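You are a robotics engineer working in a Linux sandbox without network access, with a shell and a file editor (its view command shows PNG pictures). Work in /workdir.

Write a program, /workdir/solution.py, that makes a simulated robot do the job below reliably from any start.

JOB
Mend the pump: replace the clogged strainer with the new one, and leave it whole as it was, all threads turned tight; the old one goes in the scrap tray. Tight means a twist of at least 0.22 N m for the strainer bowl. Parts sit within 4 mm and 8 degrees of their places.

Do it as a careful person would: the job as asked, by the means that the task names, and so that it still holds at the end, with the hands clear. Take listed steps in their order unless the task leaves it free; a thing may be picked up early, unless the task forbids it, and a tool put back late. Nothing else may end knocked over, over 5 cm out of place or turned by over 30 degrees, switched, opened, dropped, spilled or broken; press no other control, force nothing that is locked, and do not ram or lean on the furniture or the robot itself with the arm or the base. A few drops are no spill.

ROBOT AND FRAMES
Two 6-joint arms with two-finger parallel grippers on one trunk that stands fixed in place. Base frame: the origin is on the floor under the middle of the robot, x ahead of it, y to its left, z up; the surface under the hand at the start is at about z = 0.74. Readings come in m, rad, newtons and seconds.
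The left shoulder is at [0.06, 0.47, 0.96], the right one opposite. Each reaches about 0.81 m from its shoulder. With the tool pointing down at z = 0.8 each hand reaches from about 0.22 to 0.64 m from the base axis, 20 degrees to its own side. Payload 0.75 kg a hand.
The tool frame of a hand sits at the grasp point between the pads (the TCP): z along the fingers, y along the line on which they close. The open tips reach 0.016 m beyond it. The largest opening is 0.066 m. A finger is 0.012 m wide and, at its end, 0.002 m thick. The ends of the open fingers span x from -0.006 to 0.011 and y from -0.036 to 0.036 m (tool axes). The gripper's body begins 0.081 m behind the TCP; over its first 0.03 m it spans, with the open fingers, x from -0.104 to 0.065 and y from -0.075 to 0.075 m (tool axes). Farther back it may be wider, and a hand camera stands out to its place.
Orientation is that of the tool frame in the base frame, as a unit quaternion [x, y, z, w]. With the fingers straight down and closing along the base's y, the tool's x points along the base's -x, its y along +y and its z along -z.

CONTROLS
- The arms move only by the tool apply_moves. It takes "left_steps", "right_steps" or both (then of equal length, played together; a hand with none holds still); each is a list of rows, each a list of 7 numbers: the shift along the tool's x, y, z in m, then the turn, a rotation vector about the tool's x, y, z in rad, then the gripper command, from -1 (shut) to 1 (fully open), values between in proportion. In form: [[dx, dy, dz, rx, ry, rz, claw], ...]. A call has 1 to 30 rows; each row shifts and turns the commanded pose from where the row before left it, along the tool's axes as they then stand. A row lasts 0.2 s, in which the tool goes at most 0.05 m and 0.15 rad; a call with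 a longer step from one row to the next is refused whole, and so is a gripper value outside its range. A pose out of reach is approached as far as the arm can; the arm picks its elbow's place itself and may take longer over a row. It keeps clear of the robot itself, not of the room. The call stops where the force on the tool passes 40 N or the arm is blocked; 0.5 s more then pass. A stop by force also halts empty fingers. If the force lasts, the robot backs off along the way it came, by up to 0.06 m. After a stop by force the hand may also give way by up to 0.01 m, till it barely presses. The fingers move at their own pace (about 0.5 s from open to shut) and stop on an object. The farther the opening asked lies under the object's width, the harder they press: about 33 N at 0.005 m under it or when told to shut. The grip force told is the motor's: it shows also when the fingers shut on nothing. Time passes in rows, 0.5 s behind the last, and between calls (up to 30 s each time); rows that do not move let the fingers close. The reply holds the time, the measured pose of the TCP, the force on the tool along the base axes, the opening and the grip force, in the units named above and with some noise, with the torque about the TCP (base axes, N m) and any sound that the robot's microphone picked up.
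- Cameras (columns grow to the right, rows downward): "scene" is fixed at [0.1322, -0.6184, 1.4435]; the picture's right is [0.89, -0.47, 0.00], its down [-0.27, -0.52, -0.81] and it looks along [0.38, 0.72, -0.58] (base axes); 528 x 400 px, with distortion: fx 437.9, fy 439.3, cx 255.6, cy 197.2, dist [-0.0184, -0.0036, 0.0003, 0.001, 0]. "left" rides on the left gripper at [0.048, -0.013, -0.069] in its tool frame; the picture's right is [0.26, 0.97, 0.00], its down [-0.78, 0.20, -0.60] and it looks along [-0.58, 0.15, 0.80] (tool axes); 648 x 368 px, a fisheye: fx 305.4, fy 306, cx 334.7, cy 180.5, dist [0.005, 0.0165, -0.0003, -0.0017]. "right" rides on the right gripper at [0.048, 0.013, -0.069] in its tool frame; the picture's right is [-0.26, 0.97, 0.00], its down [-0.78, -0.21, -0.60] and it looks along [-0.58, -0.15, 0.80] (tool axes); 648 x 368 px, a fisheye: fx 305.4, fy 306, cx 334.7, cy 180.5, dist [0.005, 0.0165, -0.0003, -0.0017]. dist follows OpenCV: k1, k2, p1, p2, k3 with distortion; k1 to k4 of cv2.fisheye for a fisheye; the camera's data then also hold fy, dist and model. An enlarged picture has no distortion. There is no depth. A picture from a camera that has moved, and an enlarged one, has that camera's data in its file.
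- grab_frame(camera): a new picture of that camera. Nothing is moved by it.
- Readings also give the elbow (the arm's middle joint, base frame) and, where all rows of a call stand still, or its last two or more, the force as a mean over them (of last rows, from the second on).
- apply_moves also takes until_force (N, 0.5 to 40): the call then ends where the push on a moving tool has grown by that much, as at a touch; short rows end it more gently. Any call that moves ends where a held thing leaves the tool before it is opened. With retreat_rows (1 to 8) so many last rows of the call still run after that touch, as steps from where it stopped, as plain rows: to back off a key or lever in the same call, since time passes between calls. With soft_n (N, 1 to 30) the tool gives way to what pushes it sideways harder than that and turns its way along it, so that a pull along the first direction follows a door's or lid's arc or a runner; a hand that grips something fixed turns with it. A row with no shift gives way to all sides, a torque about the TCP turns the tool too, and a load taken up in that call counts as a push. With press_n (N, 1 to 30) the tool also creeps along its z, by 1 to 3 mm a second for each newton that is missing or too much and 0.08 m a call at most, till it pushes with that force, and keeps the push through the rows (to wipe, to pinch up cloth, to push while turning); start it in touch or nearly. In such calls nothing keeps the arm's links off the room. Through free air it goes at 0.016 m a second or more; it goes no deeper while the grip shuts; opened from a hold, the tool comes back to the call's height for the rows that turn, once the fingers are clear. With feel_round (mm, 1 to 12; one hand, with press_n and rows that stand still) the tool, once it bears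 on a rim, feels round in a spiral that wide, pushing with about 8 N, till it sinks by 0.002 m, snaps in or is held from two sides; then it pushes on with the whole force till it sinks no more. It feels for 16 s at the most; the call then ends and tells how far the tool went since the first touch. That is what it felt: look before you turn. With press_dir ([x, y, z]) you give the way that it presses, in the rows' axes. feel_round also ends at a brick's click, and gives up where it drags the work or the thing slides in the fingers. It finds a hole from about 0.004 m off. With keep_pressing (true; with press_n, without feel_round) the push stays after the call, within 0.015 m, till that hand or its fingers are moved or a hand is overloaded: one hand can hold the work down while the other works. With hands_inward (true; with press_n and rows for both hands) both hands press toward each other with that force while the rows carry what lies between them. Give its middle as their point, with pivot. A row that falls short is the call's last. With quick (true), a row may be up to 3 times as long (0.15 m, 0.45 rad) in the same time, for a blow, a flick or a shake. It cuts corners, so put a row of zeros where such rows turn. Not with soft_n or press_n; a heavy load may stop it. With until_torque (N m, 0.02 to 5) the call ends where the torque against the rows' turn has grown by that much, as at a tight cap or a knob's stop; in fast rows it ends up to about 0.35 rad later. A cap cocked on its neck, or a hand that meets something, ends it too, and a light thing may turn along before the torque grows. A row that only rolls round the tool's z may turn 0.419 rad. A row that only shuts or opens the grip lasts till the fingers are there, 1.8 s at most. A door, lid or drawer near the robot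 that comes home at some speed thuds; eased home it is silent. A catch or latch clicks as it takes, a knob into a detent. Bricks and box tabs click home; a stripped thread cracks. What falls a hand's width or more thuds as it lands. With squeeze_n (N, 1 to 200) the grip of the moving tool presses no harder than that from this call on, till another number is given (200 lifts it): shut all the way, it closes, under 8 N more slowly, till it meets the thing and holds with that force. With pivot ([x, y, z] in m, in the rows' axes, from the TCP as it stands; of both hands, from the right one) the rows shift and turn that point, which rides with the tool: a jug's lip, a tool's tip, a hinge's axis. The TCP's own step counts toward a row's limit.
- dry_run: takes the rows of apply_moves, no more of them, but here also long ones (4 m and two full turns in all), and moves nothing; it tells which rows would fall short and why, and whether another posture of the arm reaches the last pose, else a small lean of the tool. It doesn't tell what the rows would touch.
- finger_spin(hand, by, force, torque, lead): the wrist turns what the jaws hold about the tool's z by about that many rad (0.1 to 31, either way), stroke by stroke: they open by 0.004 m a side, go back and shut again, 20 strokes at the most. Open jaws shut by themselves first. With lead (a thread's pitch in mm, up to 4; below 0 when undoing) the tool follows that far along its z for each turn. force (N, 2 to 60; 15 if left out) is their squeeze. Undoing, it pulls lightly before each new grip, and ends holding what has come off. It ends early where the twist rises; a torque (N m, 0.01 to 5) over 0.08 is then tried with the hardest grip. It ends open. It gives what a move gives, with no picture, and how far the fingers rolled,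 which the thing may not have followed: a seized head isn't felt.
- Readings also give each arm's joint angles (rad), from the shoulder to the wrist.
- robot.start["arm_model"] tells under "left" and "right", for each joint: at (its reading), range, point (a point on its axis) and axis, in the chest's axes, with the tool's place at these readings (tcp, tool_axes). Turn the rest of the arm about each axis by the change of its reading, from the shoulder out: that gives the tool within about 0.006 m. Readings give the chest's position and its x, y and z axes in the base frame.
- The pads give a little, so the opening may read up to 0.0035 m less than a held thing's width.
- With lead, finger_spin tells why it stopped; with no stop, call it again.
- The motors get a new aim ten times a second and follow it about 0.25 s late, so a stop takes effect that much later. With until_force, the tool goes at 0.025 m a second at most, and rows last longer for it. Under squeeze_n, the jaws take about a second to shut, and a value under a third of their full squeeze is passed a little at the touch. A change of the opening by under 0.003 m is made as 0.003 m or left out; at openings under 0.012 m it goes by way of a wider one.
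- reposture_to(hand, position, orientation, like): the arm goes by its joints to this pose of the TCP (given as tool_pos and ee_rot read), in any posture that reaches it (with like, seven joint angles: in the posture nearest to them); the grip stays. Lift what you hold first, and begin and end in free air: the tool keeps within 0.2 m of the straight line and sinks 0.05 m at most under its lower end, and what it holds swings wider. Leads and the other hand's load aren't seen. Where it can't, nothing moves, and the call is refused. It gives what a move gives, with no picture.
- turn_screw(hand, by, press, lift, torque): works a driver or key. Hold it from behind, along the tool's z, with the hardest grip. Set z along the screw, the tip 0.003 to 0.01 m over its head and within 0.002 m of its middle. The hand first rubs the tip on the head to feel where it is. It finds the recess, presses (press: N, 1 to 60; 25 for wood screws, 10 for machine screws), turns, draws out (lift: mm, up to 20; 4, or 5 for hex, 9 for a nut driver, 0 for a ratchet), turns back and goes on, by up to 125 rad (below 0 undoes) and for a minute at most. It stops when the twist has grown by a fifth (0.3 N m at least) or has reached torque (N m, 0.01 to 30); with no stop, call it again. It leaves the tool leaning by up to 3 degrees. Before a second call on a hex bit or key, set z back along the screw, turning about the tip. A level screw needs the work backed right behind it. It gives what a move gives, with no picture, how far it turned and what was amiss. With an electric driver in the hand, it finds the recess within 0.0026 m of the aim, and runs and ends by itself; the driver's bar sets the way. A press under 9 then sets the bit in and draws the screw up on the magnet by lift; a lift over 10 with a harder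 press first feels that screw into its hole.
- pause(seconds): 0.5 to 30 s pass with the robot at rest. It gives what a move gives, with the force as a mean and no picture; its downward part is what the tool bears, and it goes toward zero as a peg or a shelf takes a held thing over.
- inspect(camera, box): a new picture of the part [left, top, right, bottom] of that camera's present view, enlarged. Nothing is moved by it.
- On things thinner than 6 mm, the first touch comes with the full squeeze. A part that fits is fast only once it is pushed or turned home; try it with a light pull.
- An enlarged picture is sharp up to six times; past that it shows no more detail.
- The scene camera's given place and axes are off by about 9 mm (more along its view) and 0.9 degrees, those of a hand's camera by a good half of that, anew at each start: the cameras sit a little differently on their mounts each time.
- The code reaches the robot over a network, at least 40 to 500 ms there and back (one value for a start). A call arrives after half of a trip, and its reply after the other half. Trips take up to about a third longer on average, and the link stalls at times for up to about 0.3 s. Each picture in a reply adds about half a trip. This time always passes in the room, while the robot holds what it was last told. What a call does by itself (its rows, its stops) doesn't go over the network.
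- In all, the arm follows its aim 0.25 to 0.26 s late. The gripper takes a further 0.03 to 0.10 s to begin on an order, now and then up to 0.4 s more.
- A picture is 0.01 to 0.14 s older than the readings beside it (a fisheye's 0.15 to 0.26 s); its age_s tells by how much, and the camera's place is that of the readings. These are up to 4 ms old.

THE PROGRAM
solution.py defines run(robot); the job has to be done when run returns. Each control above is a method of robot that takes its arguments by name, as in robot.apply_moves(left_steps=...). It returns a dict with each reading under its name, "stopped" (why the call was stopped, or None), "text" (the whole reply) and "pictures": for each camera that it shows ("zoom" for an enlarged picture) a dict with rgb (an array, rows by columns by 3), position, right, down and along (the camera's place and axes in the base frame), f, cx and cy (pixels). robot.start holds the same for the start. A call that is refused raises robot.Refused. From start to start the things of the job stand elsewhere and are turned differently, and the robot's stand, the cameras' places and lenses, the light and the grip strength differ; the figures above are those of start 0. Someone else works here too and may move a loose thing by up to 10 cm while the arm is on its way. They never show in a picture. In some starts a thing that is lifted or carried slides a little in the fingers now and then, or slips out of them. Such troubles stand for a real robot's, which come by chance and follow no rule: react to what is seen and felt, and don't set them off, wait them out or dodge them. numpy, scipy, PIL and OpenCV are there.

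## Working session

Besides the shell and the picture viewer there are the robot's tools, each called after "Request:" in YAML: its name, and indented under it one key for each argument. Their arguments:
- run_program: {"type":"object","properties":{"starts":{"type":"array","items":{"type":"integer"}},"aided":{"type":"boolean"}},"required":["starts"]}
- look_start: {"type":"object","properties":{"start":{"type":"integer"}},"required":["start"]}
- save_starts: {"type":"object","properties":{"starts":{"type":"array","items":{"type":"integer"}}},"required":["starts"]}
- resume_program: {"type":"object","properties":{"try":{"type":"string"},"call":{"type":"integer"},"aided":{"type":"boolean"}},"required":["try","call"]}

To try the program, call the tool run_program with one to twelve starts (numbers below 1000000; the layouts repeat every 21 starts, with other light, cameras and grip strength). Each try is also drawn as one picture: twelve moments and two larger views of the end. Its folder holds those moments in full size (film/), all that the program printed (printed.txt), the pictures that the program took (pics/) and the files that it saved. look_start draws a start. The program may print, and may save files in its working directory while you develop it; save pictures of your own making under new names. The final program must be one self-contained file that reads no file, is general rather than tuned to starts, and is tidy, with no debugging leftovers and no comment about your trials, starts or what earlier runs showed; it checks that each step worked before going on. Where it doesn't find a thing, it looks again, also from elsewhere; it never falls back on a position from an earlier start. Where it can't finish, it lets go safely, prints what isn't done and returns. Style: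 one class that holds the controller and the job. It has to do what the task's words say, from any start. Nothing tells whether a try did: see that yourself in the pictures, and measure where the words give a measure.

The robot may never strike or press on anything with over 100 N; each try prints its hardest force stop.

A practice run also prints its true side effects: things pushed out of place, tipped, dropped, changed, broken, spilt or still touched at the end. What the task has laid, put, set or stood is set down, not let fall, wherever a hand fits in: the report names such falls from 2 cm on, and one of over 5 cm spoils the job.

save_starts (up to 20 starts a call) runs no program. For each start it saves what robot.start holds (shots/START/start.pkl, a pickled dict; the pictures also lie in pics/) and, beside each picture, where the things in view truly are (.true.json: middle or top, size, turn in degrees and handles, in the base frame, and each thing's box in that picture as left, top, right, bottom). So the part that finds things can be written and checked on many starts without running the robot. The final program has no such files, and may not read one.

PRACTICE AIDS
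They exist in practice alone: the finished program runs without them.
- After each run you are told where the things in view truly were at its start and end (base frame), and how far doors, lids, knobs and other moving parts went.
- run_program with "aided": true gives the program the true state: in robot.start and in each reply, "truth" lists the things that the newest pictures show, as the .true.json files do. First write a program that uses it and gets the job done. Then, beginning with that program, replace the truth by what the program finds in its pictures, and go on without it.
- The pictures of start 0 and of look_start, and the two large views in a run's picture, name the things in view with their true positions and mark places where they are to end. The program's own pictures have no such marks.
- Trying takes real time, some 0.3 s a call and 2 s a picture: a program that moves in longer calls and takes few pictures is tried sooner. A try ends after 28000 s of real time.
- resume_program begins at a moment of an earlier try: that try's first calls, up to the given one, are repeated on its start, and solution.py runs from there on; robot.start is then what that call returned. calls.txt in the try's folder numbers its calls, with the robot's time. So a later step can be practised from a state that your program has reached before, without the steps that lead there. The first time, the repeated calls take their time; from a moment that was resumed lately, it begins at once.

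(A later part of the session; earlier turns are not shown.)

```bash
cd /workdir && ls && wc -l src/*.py && cat src/00_head.py src/10_motion.py src/20_pictures.py
```

```text
__pycache__
box.py
build.py
cal3.pkl
cal4.pkl
core.py
data.py
dev.py
devc.py
dims.py
dv.py
fr.py
fr2.py
fr3.py
job.py
kin.py
mont.py
off.py
ortho.py
pics
plot.py
runs
sc.py
sfm.py
shots
solution.py
src
start0
t1.py
t10.py
t2.py
t3.py
t4.py
t5.py
t6.py
t7.py
t8.py
t9.py
viz.py
  122 src/00_head.py
  132 src/10_motion.py
  105 src/20_pictures.py
   40 src/30_bench.py
   92 src/31_map.py
   89 src/40_fit.py
  142 src/50_plan.py
   61 src/55_find.py
  193 src/60_hands.py
   85 src/70_job.py
 1061 total
"""Replace the clogged strainer of the paint feed pump.

The arms calibrate themselves from their own pictures, map the bench, take the bowl, spring, disc and
old strainer off the rod, put the old strainer in the scrap tray, and build the pump up again.
A part's pose has its origin in the middle of the part's top face and its z axis out of that face.
"""
from itertools import islice, product
from types import SimpleNamespace

import cv2
import numpy as np
from scipy.optimize import least_squares
from scipy.spatial.transform import Rotation

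UP = np.array([0.0, 0.0, 1.0])
SIDE = {'left': 1.0, 'right': -1.0}
JOINTS = [0, 1, 3, 4, 5, 6]
# Lag of each joint behind its aim: a fixed share and one that grows with the tool's lever arm.
FRICTION = np.array([[2.5, 2.7, 7.3, 1.8, 3.2, 3.8], [0, 34, 0, 0, 0, 0]]) / 1000
SAG = np.array([[0, -3.8, 4.6, 0, 2.3, 0], [0, 60, 0, 0, 30, 0]]) / 1000
LINK, WRIST, REACH, MAX_OPENING = 0.303, 0.2, 0.59, 0.066
# Corners of a finger in the tool frame, y counted outward from its pad.
FINGER = [(x, y, z) for xs, out, z in [((-0.004, 0.009), 0.004, 0.019), ((-0.015, 0.008), 0.03, -0.032), ((-0.028, 0.03), 0.024, -0.048),
                                       ((-0.028, 0.025), 0.024, -0.07)] for x in xs for y in (-0.002, out)]
# Balls (x, y, z, radius) that enclose a finger and the rest of the hand.
FINGER_BALLS = [(0.002, 0.002, 0.01, 0.007), (0.002, 0.005, -0.01, 0.013), (0.001, 0.008, -0.032, 0.02), (0, 0.01, -0.056, 0.025)]
HAND_BALLS = [(0, y, -0.1, 0.028) for y in (-0.054, -0.018, 0.018, 0.054)] + [
    (-0.078, 0, -0.115, 0.037), (-0.04, 0, -0.115, 0.036), (0.056, 0, -0.085, 0.028), (0, 0, -0.15, 0.045), (0, 0, -0.2, 0.05)]
PITCHES, GAPS = np.arange(0, 0.95, 0.15), (0.015, 0.007)
WIDE = (100, 0, 548, 368)
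CELL = 0.002
GRID = np.stack(np.meshgrid(np.arange(0.16, 0.86, CELL), np.arange(-0.6, 0.6, CELL), indexing='ij'), axis=-1)

BOWL, SPRING, DISC, OLD, NEW = 'bowl', 'spring', 'sealing disc', 'old strainer', 'new strainer'
# top: height of the top face over the bench when fitted; depth: how far under that face the grasp point goes;
# rims: (depth, radius, arc) of the circles that show as edges; walls: (from depth, to depth, radius).
STRAINER = dict(radius=0.015, hole=0.0076, height=0.07, top=0.139, depth=0.009, squeeze=20,
                rims=[(0, 0.015, 'all'), (0, 0.0076, 'all'), (0.07, 0.015, 'near')], walls=[(0.005, 0.07, 0.0148)])
PARTS = {
    BOWL: SimpleNamespace(radius=0.0255, hole=0, height=0.129, top=0.184, depth=0.012, squeeze=200, colour='grey',
                          rims=[(0.001, 0.0252, 'far'), (0.022, 0.0255, 'near'), (0.129, 0.026, 'near')],
                          walls=[(0.002, 0.022, 0.0255), (0.113, 0.129, 0.026)]),
    SPRING: SimpleNamespace(radius=0.0118, hole=0.0094, height=0.024, top=0.175, depth=0.006, squeeze=20, colour='white',
                            rims=[(0.001, 0.0118, 'far'), (0.001, 0.0094, 'all'), (0.023, 0.0118, 'near')],
                            walls=[(0.002, 0.023, 0.0118)]),
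    DISC: SimpleNamespace(radius=0.0175, hole=0.0076, height=0.012, top=0.151, depth=-0.006, squeeze=20, colour='red',
                          rims=[(0, 0.0175, 'all'), (0, 0.0076, 'all'), (0.012, 0.0175, 'near')], walls=[(0, 0.012, 0.0175)]),
    OLD: SimpleNamespace(colour='teal', **STRAINER),
    NEW: SimpleNamespace(colour='white', **STRAINER),
}
ROD_TOP, THREAD_LENGTH, THREAD_LEAD = 0.167, 0.009, 0.003 / (2 * np.pi)
TIGHT, STROKE = 0.4, 5.0
# Boxes (low corner, high corner) round the pump, from the foot of its rod: x to the back, y along the motor.
PUMP = [((-0.037, -0.037, 0), (0.06, 0.037, 0.056)), ((0.005, -0.062, 0), (0.04, 0.062, 0.045)),
        ((0.06, -0.045, 0), (0.195, 0.295, 0.16)), ((0.08, -0.04, 0), (0.17, 0.25, 0.193))]
# The leaflet leans back from this foot by this angle, beside the pump.
LEAFLET_FOOT, LEAFLET_LEAN, LEAFLET = (0.168, -0.05, 0), 0.52, ((0, -0.43, 0), (0.1, 0, 0.31))
PLATFORM = ((-0.3, -0.6, 0), (0.2, 0.6, 0.86))
TRAY_FLOOR, TRAY_RIM, PEG_BOARD = 0.004, 0.03, 0.008


def turn(vector):
    return cv2.Rodrigues(np.array(vector, float))[0]


def rotvec(matrix):
    return Rotation.from_matrix(matrix).as_rotvec()


def unit(vectors):
    return vectors / np.linalg.norm(vectors, axis=-1, keepdims=True)


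def frame(position, rotation=np.eye(3)):
    out = np.eye(4)
    out[:3, :3], out[:3, 3] = rotation, position
    return out


def apply(pose, points):
    return np.asarray(points) @ pose[:3, :3].T + pose[:3, 3]


def raised(pose, height):
    return frame(UP * height) @ pose


def spun(pose, angle):
    return pose @ frame(np.zeros(3), turn(UP * angle))


def downward(position, yaw=0.0, pitch=0.0, roll=0.0):
    """Tool pose with the fingers down and the camera facing `yaw`; `pitch` swings the fingers that way."""
    return frame(position, turn(UP * yaw) @ np.diag([-1.0, 1.0, -1.0]) @ turn([0, -pitch, 0]) @ turn([roll, 0, 0]))


def ramp(value, low, high):
    return np.clip((value - low) / (high - low), 0, 1)


class PumpRepair:
    def __init__(self, robot):
        self.robot = robot
        self.state = dict(robot.start)
        self.offsets = {hand: np.zeros(6) for hand in SIDE}
        self.command = {hand: self.tool(hand) for hand in SIDE}
        self.mount = {hand: np.linalg.inv(self.tool(hand)) @ self.given(robot.start['pictures'][hand]) for hand in SIDE}
        self.camera = dict(self.mount)
        self.width = dict.fromkeys(SIDE, MAX_OPENING)
        self.table = 0.74
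        self.table_tint = None
        self.bare = None
        self.pump = None
        self.tray = None
        self.main = None
        self.where = {}
        self.fitted = [OLD, DISC, SPRING, BOWL]
        self.held = None
        self.busy = None
        self.todo = [('set_aside', BOWL), ('set_aside', SPRING), ('set_aside', DISC), ('scrap', OLD),
                     ('refit', NEW), ('refit', DISC), ('refit', SPRING), ('refit', BOWL)]

    # ---- kinematics

    def forward(self, hand, q):
        """Tool pose and Jacobian at joint angles q."""
        model = self.robot.start['arm_model'][hand]
        moved = frame(self.robot.start['chest position'])
        axes, points = [], []
        for angle, joint in zip(q, JOINTS):
            axis, point = unit(np.array(model['axis'][joint])), np.array(model['point'][joint])
            axes.append(moved[:3, :3] @ axis)
            points.append(apply(moved, point))
            rotation = turn(axis * (angle - model['at'][joint]))
            moved = moved @ frame(point - rotation @ point, rotation)
        left, _, right = np.linalg.svd(np.transpose(model['tool_axes']))
        tool = moved @ frame(model['tcp'], left @ right)
        return tool, np.vstack([np.cross(axes, tool[:3, 3] - np.array(points)).T, np.transpose(axes)])

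    def inverse(self, hand, tool, seed):
        q = np.array(seed, float)
        for _ in range(60):
            now, jacobian = self.forward(hand, q)
            error = np.r_[tool[:3, 3] - now[:3, 3], rotvec(tool[:3, :3] @ now[:3, :3].T)]
            if np.abs(error).max() < 1e-6:
                return q
            step = np.linalg.solve(jacobian.T @ jacobian + 1e-7 * np.eye(6), jacobian.T @ error)
            q += step * min(1.0, 0.3 / np.abs(step).max())
            q[2] = max(q[2], 0.1)
        raise RuntimeError(f'the {hand} hand cannot reach {tool[:3, 3].round(3)}')

    def posture(self, hand, tool):
        """The elbow-up joint angles of a pose, with the wrist's roll in its middle turn."""
        bearing = self.bearing(hand, tool[:3, 3] - WRIST * tool[:3, 2])
        roll = np.angle(complex(tool[1, 1], -tool[0, 1]) * np.exp(-1j * bearing))
        q = self.inverse(hand, tool, [-bearing, 0.4, 1.2, 0.0, 1.3, roll])
        if q[4] < 0:
            q[3:] = q[3] + np.pi, -q[4], q[5] + np.pi
        return np.angle(np.exp(1j * q))

    def joints(self, hand):
        return np.array(self.state[hand + '_joint angles'])[JOINTS] + self.offsets[hand]

    def tool(self, hand):
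        return self.forward(hand, self.joints(hand))[0]

    def shoulder(self, hand):
        return np.add(self.robot.start['chest position'], self.robot.start['arm_model'][hand]['point'][1])

    def bearing(self, hand, point):
        away = point - self.shoulder(hand)
        return np.arctan2(away[1], away[0])

    def stretch(self, hand, tools):
        """Distance from the shoulder to the wrist."""
        return np.linalg.norm(tools[..., :3, 3] - WRIST * tools[..., :3, 2] - self.shoulder(hand), axis=-1)

    # ---- motion

    def anchor(self, hand):
        """Give the arm an absolute aim, so that the relative rows start from a known pose."""
        here = self.forward(hand, self.joints(hand) - self.offsets[hand])[0]
        position, orientation = here[:3, 3].round(4), Rotation.from_matrix(here[:3, :3]).as_quat().round(4)
        self.state.update(self.robot.reposture_to(hand=hand, position=position.tolist(), orientation=orientation.tolist(),
                                                  like=self.state[hand + '_joint angles']))
        self.command[hand] = frame(position, Rotation.from_quat(orientation).as_matrix())

    def send(self, hand, commands, **options):
        rows, claw = [], 2 * self.width[hand] / MAX_OPENING - 1
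        reached = self.command[hand]
        for command in commands:
            step = np.linalg.inv(reached) @ command
            row = np.r_[step[:3, 3], rotvec(step[:3, :3]), claw].round(4)
            rows.append(row.tolist())
            reached = reached @ frame(row[:3], turn(row[3:6]))
        self.state.update(self.robot.apply_moves(**{hand + '_steps': rows}, **options))
        if self.state['stopped']:
            reached = self.forward(hand, self.joints(hand) - self.offsets[hand])[0]
        self.command[hand] = reached
        self.check_grip()
        return not self.state['stopped']

    def follow(self, hand, path, **options):
        """Play a joint path, leading each joint by its sag and friction; tell whether it ran to its end."""
        steps = np.diff(path, axis=0)
        ways = np.sign(steps) * (np.abs(steps) > 0.001 / len(steps))
        commands = []
        for q, way in [*zip(path[1:], ways), *[(path[-1], ways[-1])] * 2, (path[-1], 0)]:
            lever = -self.forward(hand, q)[1][2]
            lead = way * (FRICTION[0] + FRICTION[1] * lever) - (SAG[0] + SAG[1] * lever)
            commands.append(self.forward(hand, q + lead - self.offsets[hand])[0])
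        return all(self.send(hand, commands[i:i + 30], **options) for i in range(0, len(commands), 30))

    def line(self, hand, q, goal, step):
        """Joint path along a straight line from posture q to a pose."""
        start = self.forward(hand, q)[0]
        shift, spin = goal[:3, 3] - start[:3, 3], rotvec(goal[:3, :3] @ start[:3, :3].T)
        count = int(max(np.linalg.norm(shift) / step, np.linalg.norm(spin) / 0.1)) + 1
        path = [q]
        for share in np.arange(1, count + 1) / count:
            path.append(self.inverse(hand, frame(start[:3, 3] + shift * share, turn(spin * share) @ start[:3, :3]), path[-1]))
        return path

    def move(self, hand, *goals, step=0.02, **options):
        path = [self.joints(hand)]
        for goal in goals:
            path += self.line(hand, path[-1], goal, step)[1:]
        if not self.follow(hand, path, **options) and not options:
            raise RuntimeError(f"the {hand} hand was stopped: {self.state['stopped']}")

    def settle(self, hand, goal, tolerance=0.001):
        trim = np.zeros(3)
        for _ in range(4):
            miss = self.tool(hand)[:3, 3] - goal[:3, 3]
            if np.linalg.norm(miss * [1, 1, 0.5]) < tolerance:
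                return
            trim -= 0.3 * np.clip(miss, -0.003, 0.003)
            self.move(hand, frame(trim) @ goal)

    def roll(self, hand, start, angle, lead=0.0, step=0.12, **options):
        """Turn the tool from pose `start` about the rod, rising by `lead` a radian; return the pose aimed at."""
        axis = frame(self.pump[:3, 3])
        count = int(abs(angle) / step) + 1
        path = [self.joints(hand)]
        for turned in np.arange(1, count + 1) / count * angle:
            goal = axis @ frame(UP * lead * turned, turn(UP * turned)) @ np.linalg.inv(axis) @ start
            path.append(self.inverse(hand, goal, path[-1]))
        self.follow(hand, path, **options)
        return goal

    def set_width(self, hand, width, squeeze=200):
        self.width[hand] = min(width, MAX_OPENING)
        self.send(hand, [self.command[hand]], squeeze_n=squeeze)

    # ---- pictures

    @staticmethod
    def given(picture):
        return frame(picture['position'], turn(rotvec(np.c_[picture['right'], picture['down'], picture['along']])))

    def look(self, hand, box=WIDE):
        self.state.update(self.robot.pause(seconds=0.5))
        self.check_grip()
        picture = self.robot.inspect(camera=hand, box=[int(round(edge)) for edge in box])['pictures']['zoom']
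        view = SimpleNamespace(hand=hand, rgb=picture['rgb'], f=picture['f'], middle=np.array([picture['cx'], picture['cy']]),
                               given=self.given(picture), reading=self.joints(hand) - self.offsets[hand],
                               width=self.state[hand + '_opening'], load=self.load(hand), cache={})
        return self.pose_view(view)

    def pose_view(self, view):
        hand = view.hand
        view.q = self.inverse(hand, view.given @ np.linalg.inv(self.mount[hand]), view.reading)
        view.tool = self.forward(hand, view.q + self.offsets[hand])[0]
        view.camera = view.tool @ self.camera[hand]
        return view

    def look_at(self, hand, name, pose, margin):
        """An enlarged picture of a part and a margin round it."""
        lens, part = self.robot.start['pictures'][hand], PARTS[name]
        ends = apply(np.linalg.inv(self.tool(hand) @ self.camera[hand]) @ pose, [(0, 0, 0), (0, 0, -part.height)])
        pixels = [lens['cx'], lens['cy']] + lens['f'] * np.arccos(unit(ends)[:, 2:]) * unit(ends[:, :2])
        radii = lens['f'] * (part.radius + margin) / np.linalg.norm(ends, axis=1, keepdims=True)
        low, high, size = (pixels - radii).min(0), (pixels + radii).max(0), np.array(lens['rgb'].shape[1::-1])
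        half = np.clip((high - low).max() / 2, 40, size[1] / 2)
        middle = np.clip((low + high) / 2, half, size - half)
        return self.look(hand, np.r_[middle - half, middle + half])

    @staticmethod
    def project(view, points):
        local = apply(np.linalg.inv(view.camera), points)
        return local[..., :2] / np.maximum(local[..., 2:], 1e-3) * view.f + view.middle

    def sample(self, view, image, points):
        """Values of a picture-sized image at a two-dimensional array of points; zero outside the picture."""
        return cv2.remap(image, self.project(view, points).astype(np.float32), None, cv2.INTER_LINEAR)

    # ---- calibration

    def survey(self, hand):
        """Pictures of the bench from postures that turn every joint."""
        side, views = SIDE[hand], []
        for x, y, height, yaw, pitch, roll in [
                (0.30, 0.12, 0.34, -0.3, 0.0, 0.0), (0.27, 0.06, 0.29, 0.2, -0.35, 0.0), (0.38, 0.12, 0.28, 0.5, 0.0, 0.0),
                (0.44, 0.20, 0.29, -0.2, 0.35, 0.0), (0.40, 0.16, 0.27, -0.9, 0.0, 0.0), (0.30, 0.10, 0.26, -0.5, -0.1, 0.3),
                (0.28, 0.22, 0.26, -0.4, 0.45, 0.0), (0.27, 0.24, 0.36, -0.5, -0.3, 0.0), (0.40, 0.32, 0.34, -1.0, 0.0, 0.0),
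                (0.33, 0.30, 0.30, -0.3, 0.0, -0.3), (0.32, 0.20, 0.26, 0.2, 0.0, 0.0), (0.32, 0.20, 0.32, -0.5, -0.2, 0.0)]:
            self.travel(hand, downward([x, y * side, self.table + height], yaw * side, pitch, roll * side))
            views.append(self.look(hand))
        return views

    @staticmethod
    def matches(views):
        """Rows of (view, other view, ray, other ray) for features that two pictures share."""
        sift, matcher = cv2.SIFT_create(1200, contrastThreshold=0.015, enable_precise_upscale=True), cv2.BFMatcher()
        features, pairs = [], []
        for view in views:
            points, codes = sift.detectAndCompute(cv2.cvtColor(view.rgb, cv2.COLOR_RGB2GRAY), None)
            flat = (cv2.KeyPoint_convert(points) - view.middle) / view.f
            features.append((unit(np.c_[flat, np.ones(len(flat))]), np.sqrt(codes / codes.sum(1, keepdims=True))))
        for i, (rays, codes) in enumerate(features):
            for j, (other_rays, other_codes) in enumerate(features[:i]):
                found = [(rays[a.queryIdx], other_rays[a.trainIdx]) for a, b in matcher.knnMatch(codes, other_codes, k=2)
                         if a.distance < 0.75 * b.distance]
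                if len(found) >= 15:
                    pairs += [(i, j, *u, *v) for u, v in found if np.linalg.norm(u - v) > 0.01]
        return np.array(pairs)

    def calibrate(self, hand, views):
        """Find the joint offsets and the camera mount that make the matched rays of all pictures meet."""
        mounts = np.array([np.linalg.inv(self.forward(hand, view.reading)[0]) @ view.given for view in views])
        mount = self.mount[hand] = frame(np.median(mounts[:, :3, 3], axis=0), Rotation.from_matrix(mounts[:, :3, :3]).mean().as_matrix())
        angles = [self.pose_view(view).q for view in views]
        pairs = self.matches(views)
        if len(pairs) < 300:
            raise RuntimeError(f'the {hand} camera sees too little to be calibrated')
        i, j = pairs[:, :2].astype(int).T
        spread = np.array([0.03, 0.003, 0.01, 0.06, 0.04, 0.06] + [0.004] * 3 + [0.008] * 3)
        drift = self.forward(hand, angles[-1])[1][:3] * spread[:6] / 0.005

        def misses(x):
            x = x * spread
            cameras = np.array([self.forward(hand, q + x[:6])[0] for q in angles]) @ mount @ frame(x[6:9], turn(x[9:]))
            a = np.einsum('nij,nj->ni', cameras[i, :3, :3], pairs[:, 2:5])
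            b = np.einsum('nij,nj->ni', cameras[j, :3, :3], pairs[:, 5:8])
            base = cameras[i, :3, 3] - cameras[j, :3, 3]
            across_a, across_b = np.cross(base, a), np.cross(base, b)
            return (across_a * b).sum(1) / np.sqrt((across_a ** 2 + across_b ** 2).sum(1))

        x = np.zeros(12)
        for scale in np.repeat([0.02, 0.008, 0.003, 0.0015, 0.001], 3):
            weight = 1 / (1 + (misses(x) / scale) ** 2) / (6 * scale)
            x = least_squares(lambda y: np.r_[misses(y) * weight, drift @ y[:6], y], x, max_nfev=3).x
        if np.sum(np.abs(misses(x)) < 0.002) < max(400, 0.15 * len(pairs)):
            raise RuntimeError(f'the pictures of the {hand} camera do not agree with each other')
        x *= spread
        self.offsets[hand], self.camera[hand] = x[:6], mount @ frame(x[6:9], turn(x[9:]))
        for view in views:
            self.pose_view(view)
```

```bash
cd /workdir && cat src/30_bench.py src/31_map.py src/40_fit.py
```

```text
    # ---- the bench

    def tint(self, rgb, colour):
        """How well each pixel fits a named colour, from 0 to 1."""
        red, green, blue = np.moveaxis(np.log(rgb.astype(np.float32) + 6), -1, 0)
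        light = np.maximum(red, np.maximum(green, blue))
        grey = ramp(light - np.minimum(red, np.minimum(green, blue)), 0.45, 0.25)
        if colour == 'red':
            return ramp(red - green, 0.55, 0.8) * ramp(blue - green, 0.35, 0.15)
        if colour == 'purple':
            return ramp(red - green, 0.1, 0.3) * ramp(blue - green, 0.05, 0.2)
        if colour == 'teal':
            return ramp(np.minimum(green, blue) - red, 0.1, 0.3)
        if colour == 'white':
            return grey * ramp(light, 4.5, 5.0)
        if colour == 'grey':
            return np.maximum(grey, ramp(light, 3.8, 3.3))
        return ramp(np.hypot(red - green - self.table_tint[0], blue - green - self.table_tint[1]), 0.36, 0.22)

    def flatten(self, view, height, grid=GRID):
        """The picture laid on a level plane over the bench, and where that is neither outside it nor hidden by the hand."""
        points = np.dstack([grid, np.full(grid.shape[:2], self.table + height)])
        free = self.unhidden(view).copy()
        for *centre, radius in view.load:
            centre = apply(view.tool, centre)
            size = 1.4 * radius * view.f / np.linalg.norm(centre - view.camera[:3, 3])
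            cv2.circle(free, self.project(view, centre).clip(-9000, 9000).astype(int).tolist(), int(size), 0, -1)
        return self.sample(view, cv2.GaussianBlur(view.rgb, (0, 0), 0.7), points), self.sample(view, free, points) > 0.99

    def unhidden(self, view):
        """Mask of the pixels that the hand's own fingers leave free."""
        if 'free' not in view.cache:
            free = np.ones(view.rgb.shape[:2], np.float32)
            for side in (1, -1):
                corners = [(x, side * (view.width / 2 + y), z) for x, y, z in FINGER]
                pixels = self.project(view, apply(view.tool, corners))
                cv2.fillConvexPoly(free, cv2.convexHull(pixels.clip(-9000, 9000).astype(np.int32)), 0)
            view.cache['free'] = free
        return view.cache['free']

    def colour_share(self, views, colour, height, grid=GRID):
        flat = [self.flatten(view, height, grid) for view in views]
        return sum(self.tint(image, colour) * valid for image, valid in flat) / (sum(valid * 1.0 for _, valid in flat) + 0.5)

    def top_score(self, views, name, height, grid=GRID):
        """How well the pictures show the round top of a part at each cell of a level plane over the bench."""
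        part, cell = PARTS[name], grid[1, 0, 0] - grid[0, 0, 0]
        span = np.arange(-int(part.radius / cell) - 2, int(part.radius / cell) + 3) * cell
        offset = span[:, None] + 1j * span
        circle = sum(np.exp(-((abs(offset) - r) / cell) ** 2) / r for r in (part.radius, part.hole) if r)
        circle = circle * np.exp(2j * np.angle(offset)) / circle.sum()
        face = (abs(offset) > part.hole) & (abs(offset) < part.radius)
        total, seen = 0, 0
        for view in views:
            image, valid = self.flatten(view, height, grid)
            light = np.sqrt(image.astype(np.float32) + 10)
            slope = cv2.Sobel(light, -1, 0, 1) + 1j * cv2.Sobel(light, -1, 1, 0)
            edges = (slope ** 2).sum(2) / ((abs(slope) ** 2).sum(2) + 25)
            outline = cv2.filter2D(edges.real, -1, circle.real) + cv2.filter2D(edges.imag, -1, circle.imag)
            plain = self.tint(image, part.colour) * (1 - abs(edges) * (name == BOWL))
            score = np.sqrt(np.maximum(outline * cv2.filter2D(plain, -1, face / face.sum()), 0))
            valid = cv2.erode(valid.astype(np.uint8), face.astype(np.uint8))
            total, seen = total + valid * cv2.dilate(score, np.ones((3, 3))), seen + valid
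        return cv2.GaussianBlur(total / (seen + 0.05 * len(views)), (0, 0), 0.7)

    def best_top(self, views, name, heights, grid=GRID):
        """The likeliest place of a part's top and its score."""
        scores = np.array([self.top_score(views, name, height, grid) for height in heights])
        level, *cell = np.unravel_index(scores.argmax(), scores.shape)
        return np.r_[grid[tuple(cell)], self.table + heights[level]], scores.max()

    @staticmethod
    def on_map(values, points):
        """Values of a map of the bench under an array of points."""
        cells = np.clip(np.round((points[..., :2] - GRID[0, 0]) / CELL).astype(int), 0, np.array(values.shape) - 1)
        return values[cells[..., 0], cells[..., 1]]

    def top_view(self, views):
        """The bench from straight above, as most pictures show it."""
        images, valid = (np.array(column) for column in zip(*[self.flatten(view, 0) for view in views]))
        ordered = np.sort(np.where(valid[..., None], images, 255), axis=0)
        return np.take_along_axis(ordered, (valid.sum(0) // 2).clip(0, len(views) - 1)[None, ..., None], axis=0)[0]

    def pump_guesses(self, views, image):
        """Poses of the pump, best first: a round cap with the purple body behind it, squared to the edge of the base."""
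        caps, purple = self.top_score(views, BOWL, PARTS[BOWL].top), self.colour_share(views, 'purple', 0.08)
        peaks = np.where(caps == cv2.dilate(caps, np.ones((25, 25))), caps, 0)
        body = [(x, y, 0) for x in np.arange(0.06, 0.13, 0.01) for y in np.arange(-0.03, 0.24, 0.01)]
        base = [(x, y, 0) for x in np.arange(0.03, 0.11, CELL) for y in np.arange(0.07, 0.24, CELL)]
        light = cv2.GaussianBlur(image[..., 1].astype(np.float32), (0, 0), 1.5)
        edges = (cv2.Sobel(light, -1, 0, 1) + 1j * cv2.Sobel(light, -1, 1, 0)) ** 2
        guesses = []
        for cell in zip(*np.unravel_index(np.argsort(-peaks, axis=None)[:20], peaks.shape)):
            poses = [frame([*GRID[cell], self.table], turn(UP * yaw)) for yaw in np.arange(-1.6, 1.6, 0.03)]
            shares = [self.on_map(purple, apply(pose, body)).mean() for pose in poses]
            pose = poses[np.argmax(shares)]
            skew = np.angle(self.on_map(edges, apply(pose, base)).sum() * complex(pose[0, 0], -pose[1, 0]) ** 2) / 2
            guesses.append((max(shares) * caps[cell], spun(pose, np.clip(skew, -0.25, 0.25))))
        return [pose for _, pose in sorted(guesses, key=lambda guess: -guess[0])]

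    def map_bare(self, image):
        """Mark the bench's bare cells: of its colour, free of edges, and joined to the strip in front of the pump."""
        front = apply(self.pump, [(x, y, 0) for x in np.arange(-0.14, -0.06, 0.01) for y in np.arange(-0.1, 0.1, 0.01)])
        front = front[front[:, 0] > PLATFORM[1][0]]
        red, green, blue = (self.on_map(channel, front) for channel in np.moveaxis(np.log(image + 6.0), -1, 0))
        self.table_tint = np.median(red - green), np.median(blue - green)
        light = cv2.GaussianBlur(np.log(image[..., 1] + 6.0), (0, 0), 1.0)
        smooth = np.hypot(cv2.Sobel(light, -1, 0, 1), cv2.Sobel(light, -1, 1, 0)) < 0.45
        smooth &= light < np.log(cv2.medianBlur(np.ascontiguousarray(image[..., 1]), 71) + 6.0) + 0.22
        labels = cv2.connectedComponents((smooth & (self.tint(image, 'bench') > 0.5)).astype(np.uint8), connectivity=4)[1]
        bare = labels == 1 + np.bincount(self.on_map(labels, front), minlength=2)[1:].argmax()
        self.bare = cv2.morphologyEx(bare.astype(np.uint8), cv2.MORPH_CLOSE, np.ones((13, 13))) > 0

    def map_tray(self, views):
        """Mark the tray's cells: the largest patch that is red both at the height of its floor and at that of its rim."""
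        red = np.minimum(*[self.colour_share(views, 'red', height) for height in (TRAY_FLOOR, TRAY_RIM)]) > 0.4
        labels = cv2.connectedComponents(cv2.morphologyEx(red.astype(np.uint8), cv2.MORPH_CLOSE, np.ones((5, 5))))[1]
        tray = labels == 1 + np.bincount(labels.ravel(), minlength=2)[1:].argmax()
        if self.room(tray).max() < 0.04:
            return False
        self.tray = tray
        return True

    @staticmethod
    def room(cells):
        return cv2.distanceTransform(np.pad(cells, 1).astype(np.uint8), cv2.DIST_L2, 5)[1:-1, 1:-1] * CELL

    @staticmethod
    def patch(point, reach, cell):
        span = np.arange(-reach, reach + cell / 2, cell)
        return np.stack(np.meshgrid(point[0] + span, point[1] + span, indexing='ij'), axis=-1)

    # ---- outlines

    @staticmethod
    def outline(view, name, pose):
        """Points and tangents, in the part's own frame, of the edges that it shows to a camera."""
        eye = apply(np.linalg.inv(pose), view.camera[:3, 3])
        facing, away = np.arctan2(eye[1], eye[0]), np.hypot(*eye[:2])
        points, tangents = [], []
        for depth, radius, arc in PARTS[name].rims:
            limit = np.arccos(min(radius / away, 0.8))
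            low, high = {'all': (0, 2 * np.pi), 'near': (-limit, limit), 'far': (limit, 2 * np.pi - limit)}[arc]
            for angle in facing + np.arange(low + 0.05, high, 0.12):
                points.append((radius * np.cos(angle), radius * np.sin(angle), -depth))
                tangents.append((-np.sin(angle), np.cos(angle), 0))
        for first, last, radius in PARTS[name].walls:
            for angle in facing + np.array([-1, 1]) * np.arccos(min(radius / away, 0.95)):
                for depth in np.linspace(first, last, 12):
                    points.append((radius * np.cos(angle), radius * np.sin(angle), -depth))
                    tangents.append(UP)
        points, tangents = np.array(points), np.array(tangents)
        return points, tangents

    def trace(self, view, name, pose):
        """The outline's points that no finger hides, with their pixels and their normals in the picture."""
        points, tangents = self.outline(view, name, pose)
        shown = self.sample(view, self.unhidden(view), apply(pose, points)[None])[0] > 0.99
        if shown.sum() < 20:
            shown[:] = True
        points, tangents = points[shown], tangents[shown]
        pixels = self.project(view, apply(pose, points))
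        along = unit(self.project(view, apply(pose, points + 1e-4 * tangents)) - pixels)
        return points, pixels, along[:, ::-1] * [-1, 1]

    @staticmethod
    def edge_strength(view, pixels, normals, blur):
        """From 0 to 1: how clearly the picture has an edge across these normals at a two-dimensional array of pixels."""
        blur = round(max(blur, 1.0), 1)
        if blur not in view.cache:
            image = cv2.GaussianBlur(np.sqrt(view.rgb.astype(np.float32) + 10), (0, 0), blur)
            view.cache[blur] = [cv2.Sobel(image, -1, dx, 1 - dx, scale=2 * blur) for dx in (1, 0)]
        gx, gy = (cv2.remap(slope, pixels.astype(np.float32), None, cv2.INTER_LINEAR) for slope in view.cache[blur])
        across = np.linalg.norm(gx * normals[:, :1] + gy * normals[:, 1:], axis=-1)
        along = np.linalg.norm(gy * normals[:, :1] - gx * normals[:, 1:], axis=-1)
        strength = np.maximum(across - 1.5 * along, 0)
        return strength / (strength + 4)

    def face_colour(self, view, name, poses):
        """The share of the part's own colour on its top face, for each of an array of poses."""
        part = PARTS[name]
        ring = [np.exp(1j * angle) * (part.hole + share * (part.radius - part.hole)) for angle in np.arange(16) * np.pi / 8 for share in (0.3, 0.8)]
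        points = np.c_[np.real(ring), np.imag(ring), np.zeros(32), np.ones(32)] @ poses[:, :3].transpose(0, 2, 1)
        shown = self.sample(view, self.unhidden(view), points)
        return (self.sample(view, self.tint(view.rgb, part.colour), points) * shown).sum(1) / (shown.sum(1) + 1)

    def fit(self, view, name, pose, reach, spread):
        """Fit a part to a picture: try shifts and tilts within `reach` in its own frame, then pull it onto the edges.

        Returns its pose and, as a measure of trust, the share of its outline that lies on edges times that of its colour."""
        scale = view.f / np.linalg.norm(pose[:3, 3] - view.camera[:3, 3])
        steps = [0.001, 0.001, 0.002, 0.015, 0.015]
        axes = [np.arange(-round(r / step), round(r / step) + 1) * step for r, step in zip(reach, steps)]
        changes = np.stack(np.meshgrid(*axes), axis=-1).reshape(-1, 5)
        poses = np.tile(np.eye(4), (len(changes), 1, 1))
        poses[:, :3, 3], poses[:, :3, :3] = changes[:, :3], Rotation.from_rotvec(np.pad(changes[:, 3:], ((0, 0), (0, 1)))).as_matrix()
        poses = pose @ poses
        points, _, normals = self.trace(view, name, pose)
        pixels = self.project(view, np.c_[points, np.ones(len(points))] @ poses[:, :3].transpose(0, 2, 1))
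        score = self.edge_strength(view, pixels, normals, 0.0005 * scale).mean(1) * (0.5 + self.face_colour(view, name, poses))
        x = changes[np.argmax(score * np.exp(-0.01 * ((changes / spread) ** 2).sum(1)))]

        def placed(change):
            return pose @ frame(change[:3], turn([*change[3:], 0]))

        def misses(change):
            return ((self.project(view, apply(placed(change), points)) - marks) * normals).sum(1) / scale

        offsets = np.linspace(-1, 1, 41)[:, None]
        for span in (0.001, 0.0007, 0.0005):
            points, pixels, normals = self.trace(view, name, placed(x))
            strength = self.edge_strength(view, pixels + offsets[..., None] * span * scale * normals, normals, 0.00018 * scale)
            strength[1:-1] *= (strength[1:-1] >= strength[2:]) & (strength[1:-1] >= strength[:-2])
            strength[[0, -1]] = 0
            best = (strength * np.exp(-offsets ** 2)).argmax(0)
            marks, weight = pixels + offsets[best] * span * scale * normals, strength[best, np.arange(len(best))]
            for _ in range(3):
                trust = weight / (1 + (misses(x) / (0.4 * span)) ** 2) / 0.0006
                x = least_squares(lambda y: np.r_[misses(y) * trust, y / spread], x, x_scale=spread, max_nfev=3).x
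        return placed(x), np.mean((weight > 0.2) & (np.abs(misses(x)) < 0.0003)), self.face_colour(view, name, placed(x)[None])[0]
```

```bash
cd /workdir && cat src/50_plan.py src/55_find.py
```

```text
    # ---- planning

    def obstacles(self, without=None):
        """Boxes (pose, low corner, high corner) round all that stands on the bench but one part."""
        boxes = [(np.eye(4), *PLATFORM)]
        if self.pump is not None:
            boxes += [(self.pump, *box) for box in PUMP]
            boxes.append((self.pump @ frame(LEAFLET_FOOT, turn([0, LEAFLET_LEAN, 0])), *LEAFLET))
            if without not in self.fitted:
                radius = max([0.008] + [PARTS[name].radius for name in self.fitted])
                top = max([ROD_TOP] + [PARTS[name].top for name in self.fitted])
                boxes.append((self.pump, (-radius, -radius, 0), (radius, radius, top)))
        if self.tray is not None:
            middle, size, angle = cv2.minAreaRect(GRID[self.tray].astype(np.float32))
            corner = np.array([*size, 2 * TRAY_RIM]) / 2
            boxes.append((spun(frame([*middle, self.table]), np.radians(angle)), -corner, corner))
        for name, pose in self.where.items():
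            if name != without:
                part = PARTS[name]
                boxes.append((pose, (-part.radius, -part.radius, -part.height), (part.radius, part.radius, 0)))
        return boxes

    def load(self, hand):
        """Balls, in the tool frame, that enclose what a hand holds."""
        if not self.held or self.held.hand != hand:
            return []
        part = PARTS[self.held.name]
        return [(*apply(self.held.grip, UP * -depth), part.radius) for depth in np.linspace(0, max(part.height - part.radius, 0), 7)]

    def forearm(self, hand, tools):
        """The wrist and the direction from it to the elbow."""
        wrist = tools[..., :3, 3] - WRIST * tools[..., :3, 2]
        half = (self.shoulder(hand) - wrist) / 2
        rise = np.sqrt(np.maximum(LINK ** 2 - (half ** 2).sum(-1, keepdims=True), 0))
        return wrist, unit(half + rise * unit(np.cross(half, np.cross(UP, half))))

    def clearance(self, hand, tools, width, boxes, load=()):
        """The smallest gap that the hand, its load and the forearm leave, for an array of tool poses."""
        balls = np.array([(x, side * (width / 2 + y), z, r) for x, y, z, r in FINGER_BALLS for side in (1, -1)] + HAND_BALLS + list(load))
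        wrist, direction = self.forearm(hand, tools)
        centres = np.concatenate([balls[:, :3] @ tools[..., :3, :3].swapaxes(-1, -2) + tools[..., None, :3, 3],
                                  wrist[..., None, :] + np.arange(1, 5)[:, None] * 0.06 * direction[..., None, :]], axis=-2)
        radii = np.r_[balls[:, 3], [0.045] * 4]
        gaps = centres[..., 2] - self.table - radii + np.where(np.arange(len(radii)) < 4, 0.035, 0.008)
        for pose, low, high in boxes:
            local = apply(np.linalg.inv(pose), centres)
            gaps = np.minimum(gaps, np.linalg.norm(local - np.clip(local, low, high), axis=-1) - radii)
        return gaps.min(-1)

    def stance(self, hand, pose, grip, name=None, least=0.004, veer=0.0):
        """The roomiest tool pose that has the frame `grip` at `pose`, turned about the axis of that; None if all are cramped."""
        tools = np.array([spun(pose, yaw) @ np.linalg.inv(grip) for yaw in np.arange(36) * np.pi / 18])
        swept = np.array([tools, raised(tools, 0.045), tools @ frame(UP * -0.045)]) if name else tools[None]
        wrist, direction = self.forearm(hand, swept)
        bend = np.arccos(-(direction * swept[..., :3, 2]).sum(-1))
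        heading = (tools[:, 1, 1] - 1j * tools[:, 0, 1]) / ((wrist[0] - self.shoulder(hand)) @ [1, 1j, 0])
        gap = self.clearance(hand, swept, MAX_OPENING, self.obstacles(name)).min(0)
        usable = ((self.stretch(hand, swept) < REACH) & (bend > 0.35) & (bend < 2.1)).all(0) & (abs(np.angle(heading)) < 2.3) & (gap > least)
        score = np.minimum(gap, 0.025) - 0.004 * abs(np.angle(heading * np.exp(-1j * veer)))
        return tools[np.where(usable, score, -1).argmax()] if usable.any() else None

    @staticmethod
    def grip_frame(name, pitch):
        """Where a part lies in the tool frame when it is taken with the fingers that far from its axis."""
        return np.linalg.inv(downward(UP * -PARTS[name].depth, 0.0, pitch))

    def holds(self, name, poses):
        """The hands and pitches with which a part can be taken or put at one of some poses, the simplest first."""
        for least, pitch, hand in product(GAPS, PITCHES, sorted(SIDE, key=lambda hand: hand != self.main)):
            if any(self.stance(hand, pose, self.grip_frame(name, pitch), name, least) is not None for pose in poses):
                yield hand, pitch

    def free_spot(self, name, holds):
        """A bare place on the bench, well away from other parts, where a part can stand and be reached in all of some holds."""
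        part, bare = PARTS[name], self.bare & ~self.tray
        cells, room = GRID[::8, ::8].reshape(-1, 2), self.room(bare)[::8, ::8].ravel()
        others = [self.pump] + [pose for other, pose in self.where.items() if other != name]
        apart = np.min([np.linalg.norm(cells - pose[:2, 3], axis=1) for pose in others], axis=0)
        score = np.minimum(room, 0.08) + np.minimum(apart, 0.11) - 0.15 * np.linalg.norm(cells - self.pump[:2, 3], axis=1)
        if name not in (OLD, NEW):
            score += 0.1 * SIDE[self.main] * cells[:, 1]
        usable = (room > part.radius + 0.022) & (apart > 0.055) & ((cells - self.pump[:2, 3]) @ self.pump[:2, 0] < 0.08)
        for hand, pitch in holds:
            usable &= np.linalg.norm(cells - self.shoulder(hand)[:2], axis=1) < REACH + WRIST * np.sin(pitch)
        for least, cell in product(GAPS, cells[usable][np.argsort(-score[usable])]):
            pose = frame([*cell, self.table + part.height])
            if all(self.stance(hand, pose, self.grip_frame(name, pitch), name, least + 0.003) is not None for hand, pitch in holds):
                return pose
        return None

    def tray_spots(self):
        """Poses of the old strainer standing in the tray, from its middle outward."""
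        cells, room = GRID[::4, ::4].reshape(-1, 2), self.room(self.tray)[::4, ::4].ravel()
        return [frame([*cells[i], self.table + TRAY_FLOOR + PARTS[OLD].height]) for i in np.argsort(-room)[:(room > 0.034).sum()]]

    def within_reach(self, hand, tool, margin=0.0):
        """A tool pose drawn level toward the shoulder as far as the arm's length demands."""
        away = tool[:3, 3] - WRIST * tool[:3, 2] - self.shoulder(hand)
        excess = np.hypot(*away[:2]) - np.sqrt(max((REACH - margin) ** 2 - away[2] ** 2, 0.01))
        return frame(-max(excess, 0) * unit(away * [1, 1, 0])) @ tool

    def route(self, hand, start, goal):
        """A joint path from a posture to a pose that passes over everything on the bench."""
        here, boxes, width, load = self.forward(hand, start)[0], self.obstacles(), self.width[hand], self.load(hand)
        if load:
            width = 2 * PARTS[self.held.name].radius
        ends = self.clearance(hand, np.array([here, goal]), width, boxes, load)
        best, best_gap = None, -np.inf
        for height in min(here[2, 3], goal[2, 3]) + np.arange(0, 0.33, 0.04):
            for margin in (0.0, 0.07, 0.14):
                vias = [self.within_reach(hand, raised(tool, max(height - tool[2, 3], 0)), margin) for tool in (here, goal)]
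                corners = [start] + [self.posture(hand, tool) for tool in (*vias, goal)]
                if max(q[4] for q in corners[1:3]) > 2.15:
                    continue
                path = [start]
                for a, b in zip(corners, corners[1:]):
                    count = int(abs(b - a) @ [20, 20, 16, 9, 9, 9]) + 1
                    path += list(np.linspace(a, b, count + 1)[1:])
                tools = np.array([self.forward(hand, q)[0] for q in path])
                wanted = np.min([0.035 + 0 * tools[:, 0, 0]] + [end - 0.003 + 0.15 * np.linalg.norm((tools - tool)[:, :2, 3], axis=1)
                                                                for end, tool in zip(ends, (here, goal))], axis=0)
                gaps = self.clearance(hand, tools, width, boxes, load)
                if (gaps >= wanted).all():
                    return path
                if gaps[gaps < wanted].min() > best_gap:
                    best, best_gap = path, gaps[gaps < wanted].min()
        if best_gap < min(0.004, *ends - 0.003):
            raise RuntimeError(f'the {hand} hand finds no clear way')
        return best

    def travel(self, hand, goal):
        """Go to a pose by a clear way, after sending the other arm home."""
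        if self.busy not in (None, hand):
            self.go_home(self.busy)
        self.busy = hand
        if not self.follow(hand, self.route(hand, self.joints(hand), goal)):
            raise RuntimeError(f"the {hand} hand was stopped: {self.state['stopped']}")

    def go_home(self, hand):
        self.travel(hand, downward([0.26, 0.47 * SIDE[hand], self.table + 0.36]))
        self.busy = None

    # ---- finding things

    def nearer(self, pose):
        return min(SIDE, key=lambda hand: np.linalg.norm(self.shoulder(hand) - pose[:3, 3]))

    def overview(self, hand, point, veer):
        """A wide picture of the bench round a point, from above and from the side that `veer` asks for."""
        for pitch, distance in product(PITCHES, (0.22, 0.28, 0.34)):
            sight = np.linalg.inv(downward(np.zeros(3), 0.0, pitch) @ frame([0.25 * distance, 0, -distance]))
            tool = self.stance(hand, frame(point), sight, least=0.04, veer=veer)
            if tool is not None:
                self.travel(hand, tool)
                return self.look(hand)
        raise RuntimeError(f'the {hand} hand finds no place to look from')

    def locate(self, name, hand):
        """Look for a loose part that stands on the bench, round the place where it was last."""
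        part, last, views = PARTS[name], self.where[name][:3, 3], []
        heights = [part.height, part.height + PEG_BOARD]
        for veer in (0.0, 0.8, -0.8):
            views.append(self.overview(hand, last, veer))
            top, score = self.best_top(views, name, heights, self.patch(last, 0.14, 0.001))
            if score > 0.45:
                self.where[name] = frame(top)
                return
        raise RuntimeError(f'the {name} is not to be seen')

    def locate_tray(self, hand):
        last, views = np.r_[GRID[self.tray].mean(0), self.table], []
        for veer in (0.8, -0.8, 0.0):
            views.append(self.overview(hand, last, veer))
            if len(views) > 1 and self.map_tray(views):
                return
        raise RuntimeError('the scrap tray is not to be seen')

    def measure(self, hand, name, guess, reach=0.012):
        """The exact pose of a part that lies before the fingers."""
        view = self.look_at(hand, name, guess, reach)
        pose, edges, colour = self.fit(view, name, guess, [reach, reach, 0.008, 0, 0], np.array([0.01, 0.01, 0.004, 0.002, 0.002]))
        if edges < 0.45 or colour < 0.3:
            raise RuntimeError(f'the {name} is not where it should be')
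        return pose

    def measure_grip(self):
        """Measure how the held part lies in the fingers, since it may have slid; return its pose."""
        held = self.held
        view = self.look_at(held.hand, held.name, self.tool(held.hand) @ held.grip, 0.01)
        pose, edges, colour = self.fit(view, held.name, view.tool @ held.grip, [0.006, 0.001, 0.008, 0, 0.12],
                                       np.array([0.004, 0.001, 0.005, 0.01, 0.05]))
        if edges < 0.35:
            raise RuntimeError(f'the {held.name} cannot be made out in the fingers')
        held.grip = np.linalg.inv(view.tool) @ pose
        return pose

    def shows(self, view, colour, spot, radius, height):
        """Whether all that a picture shows of a round patch has the given colour."""
        grid = self.patch(spot[:3, 3], radius, CELL)
        image, valid = self.flatten(view, height, grid)
        valid &= np.linalg.norm(grid - spot[:2, 3], axis=-1) < radius
        return (self.tint(image, colour)[valid] < 0.3).sum() <= 0.1 * valid.sum()
```

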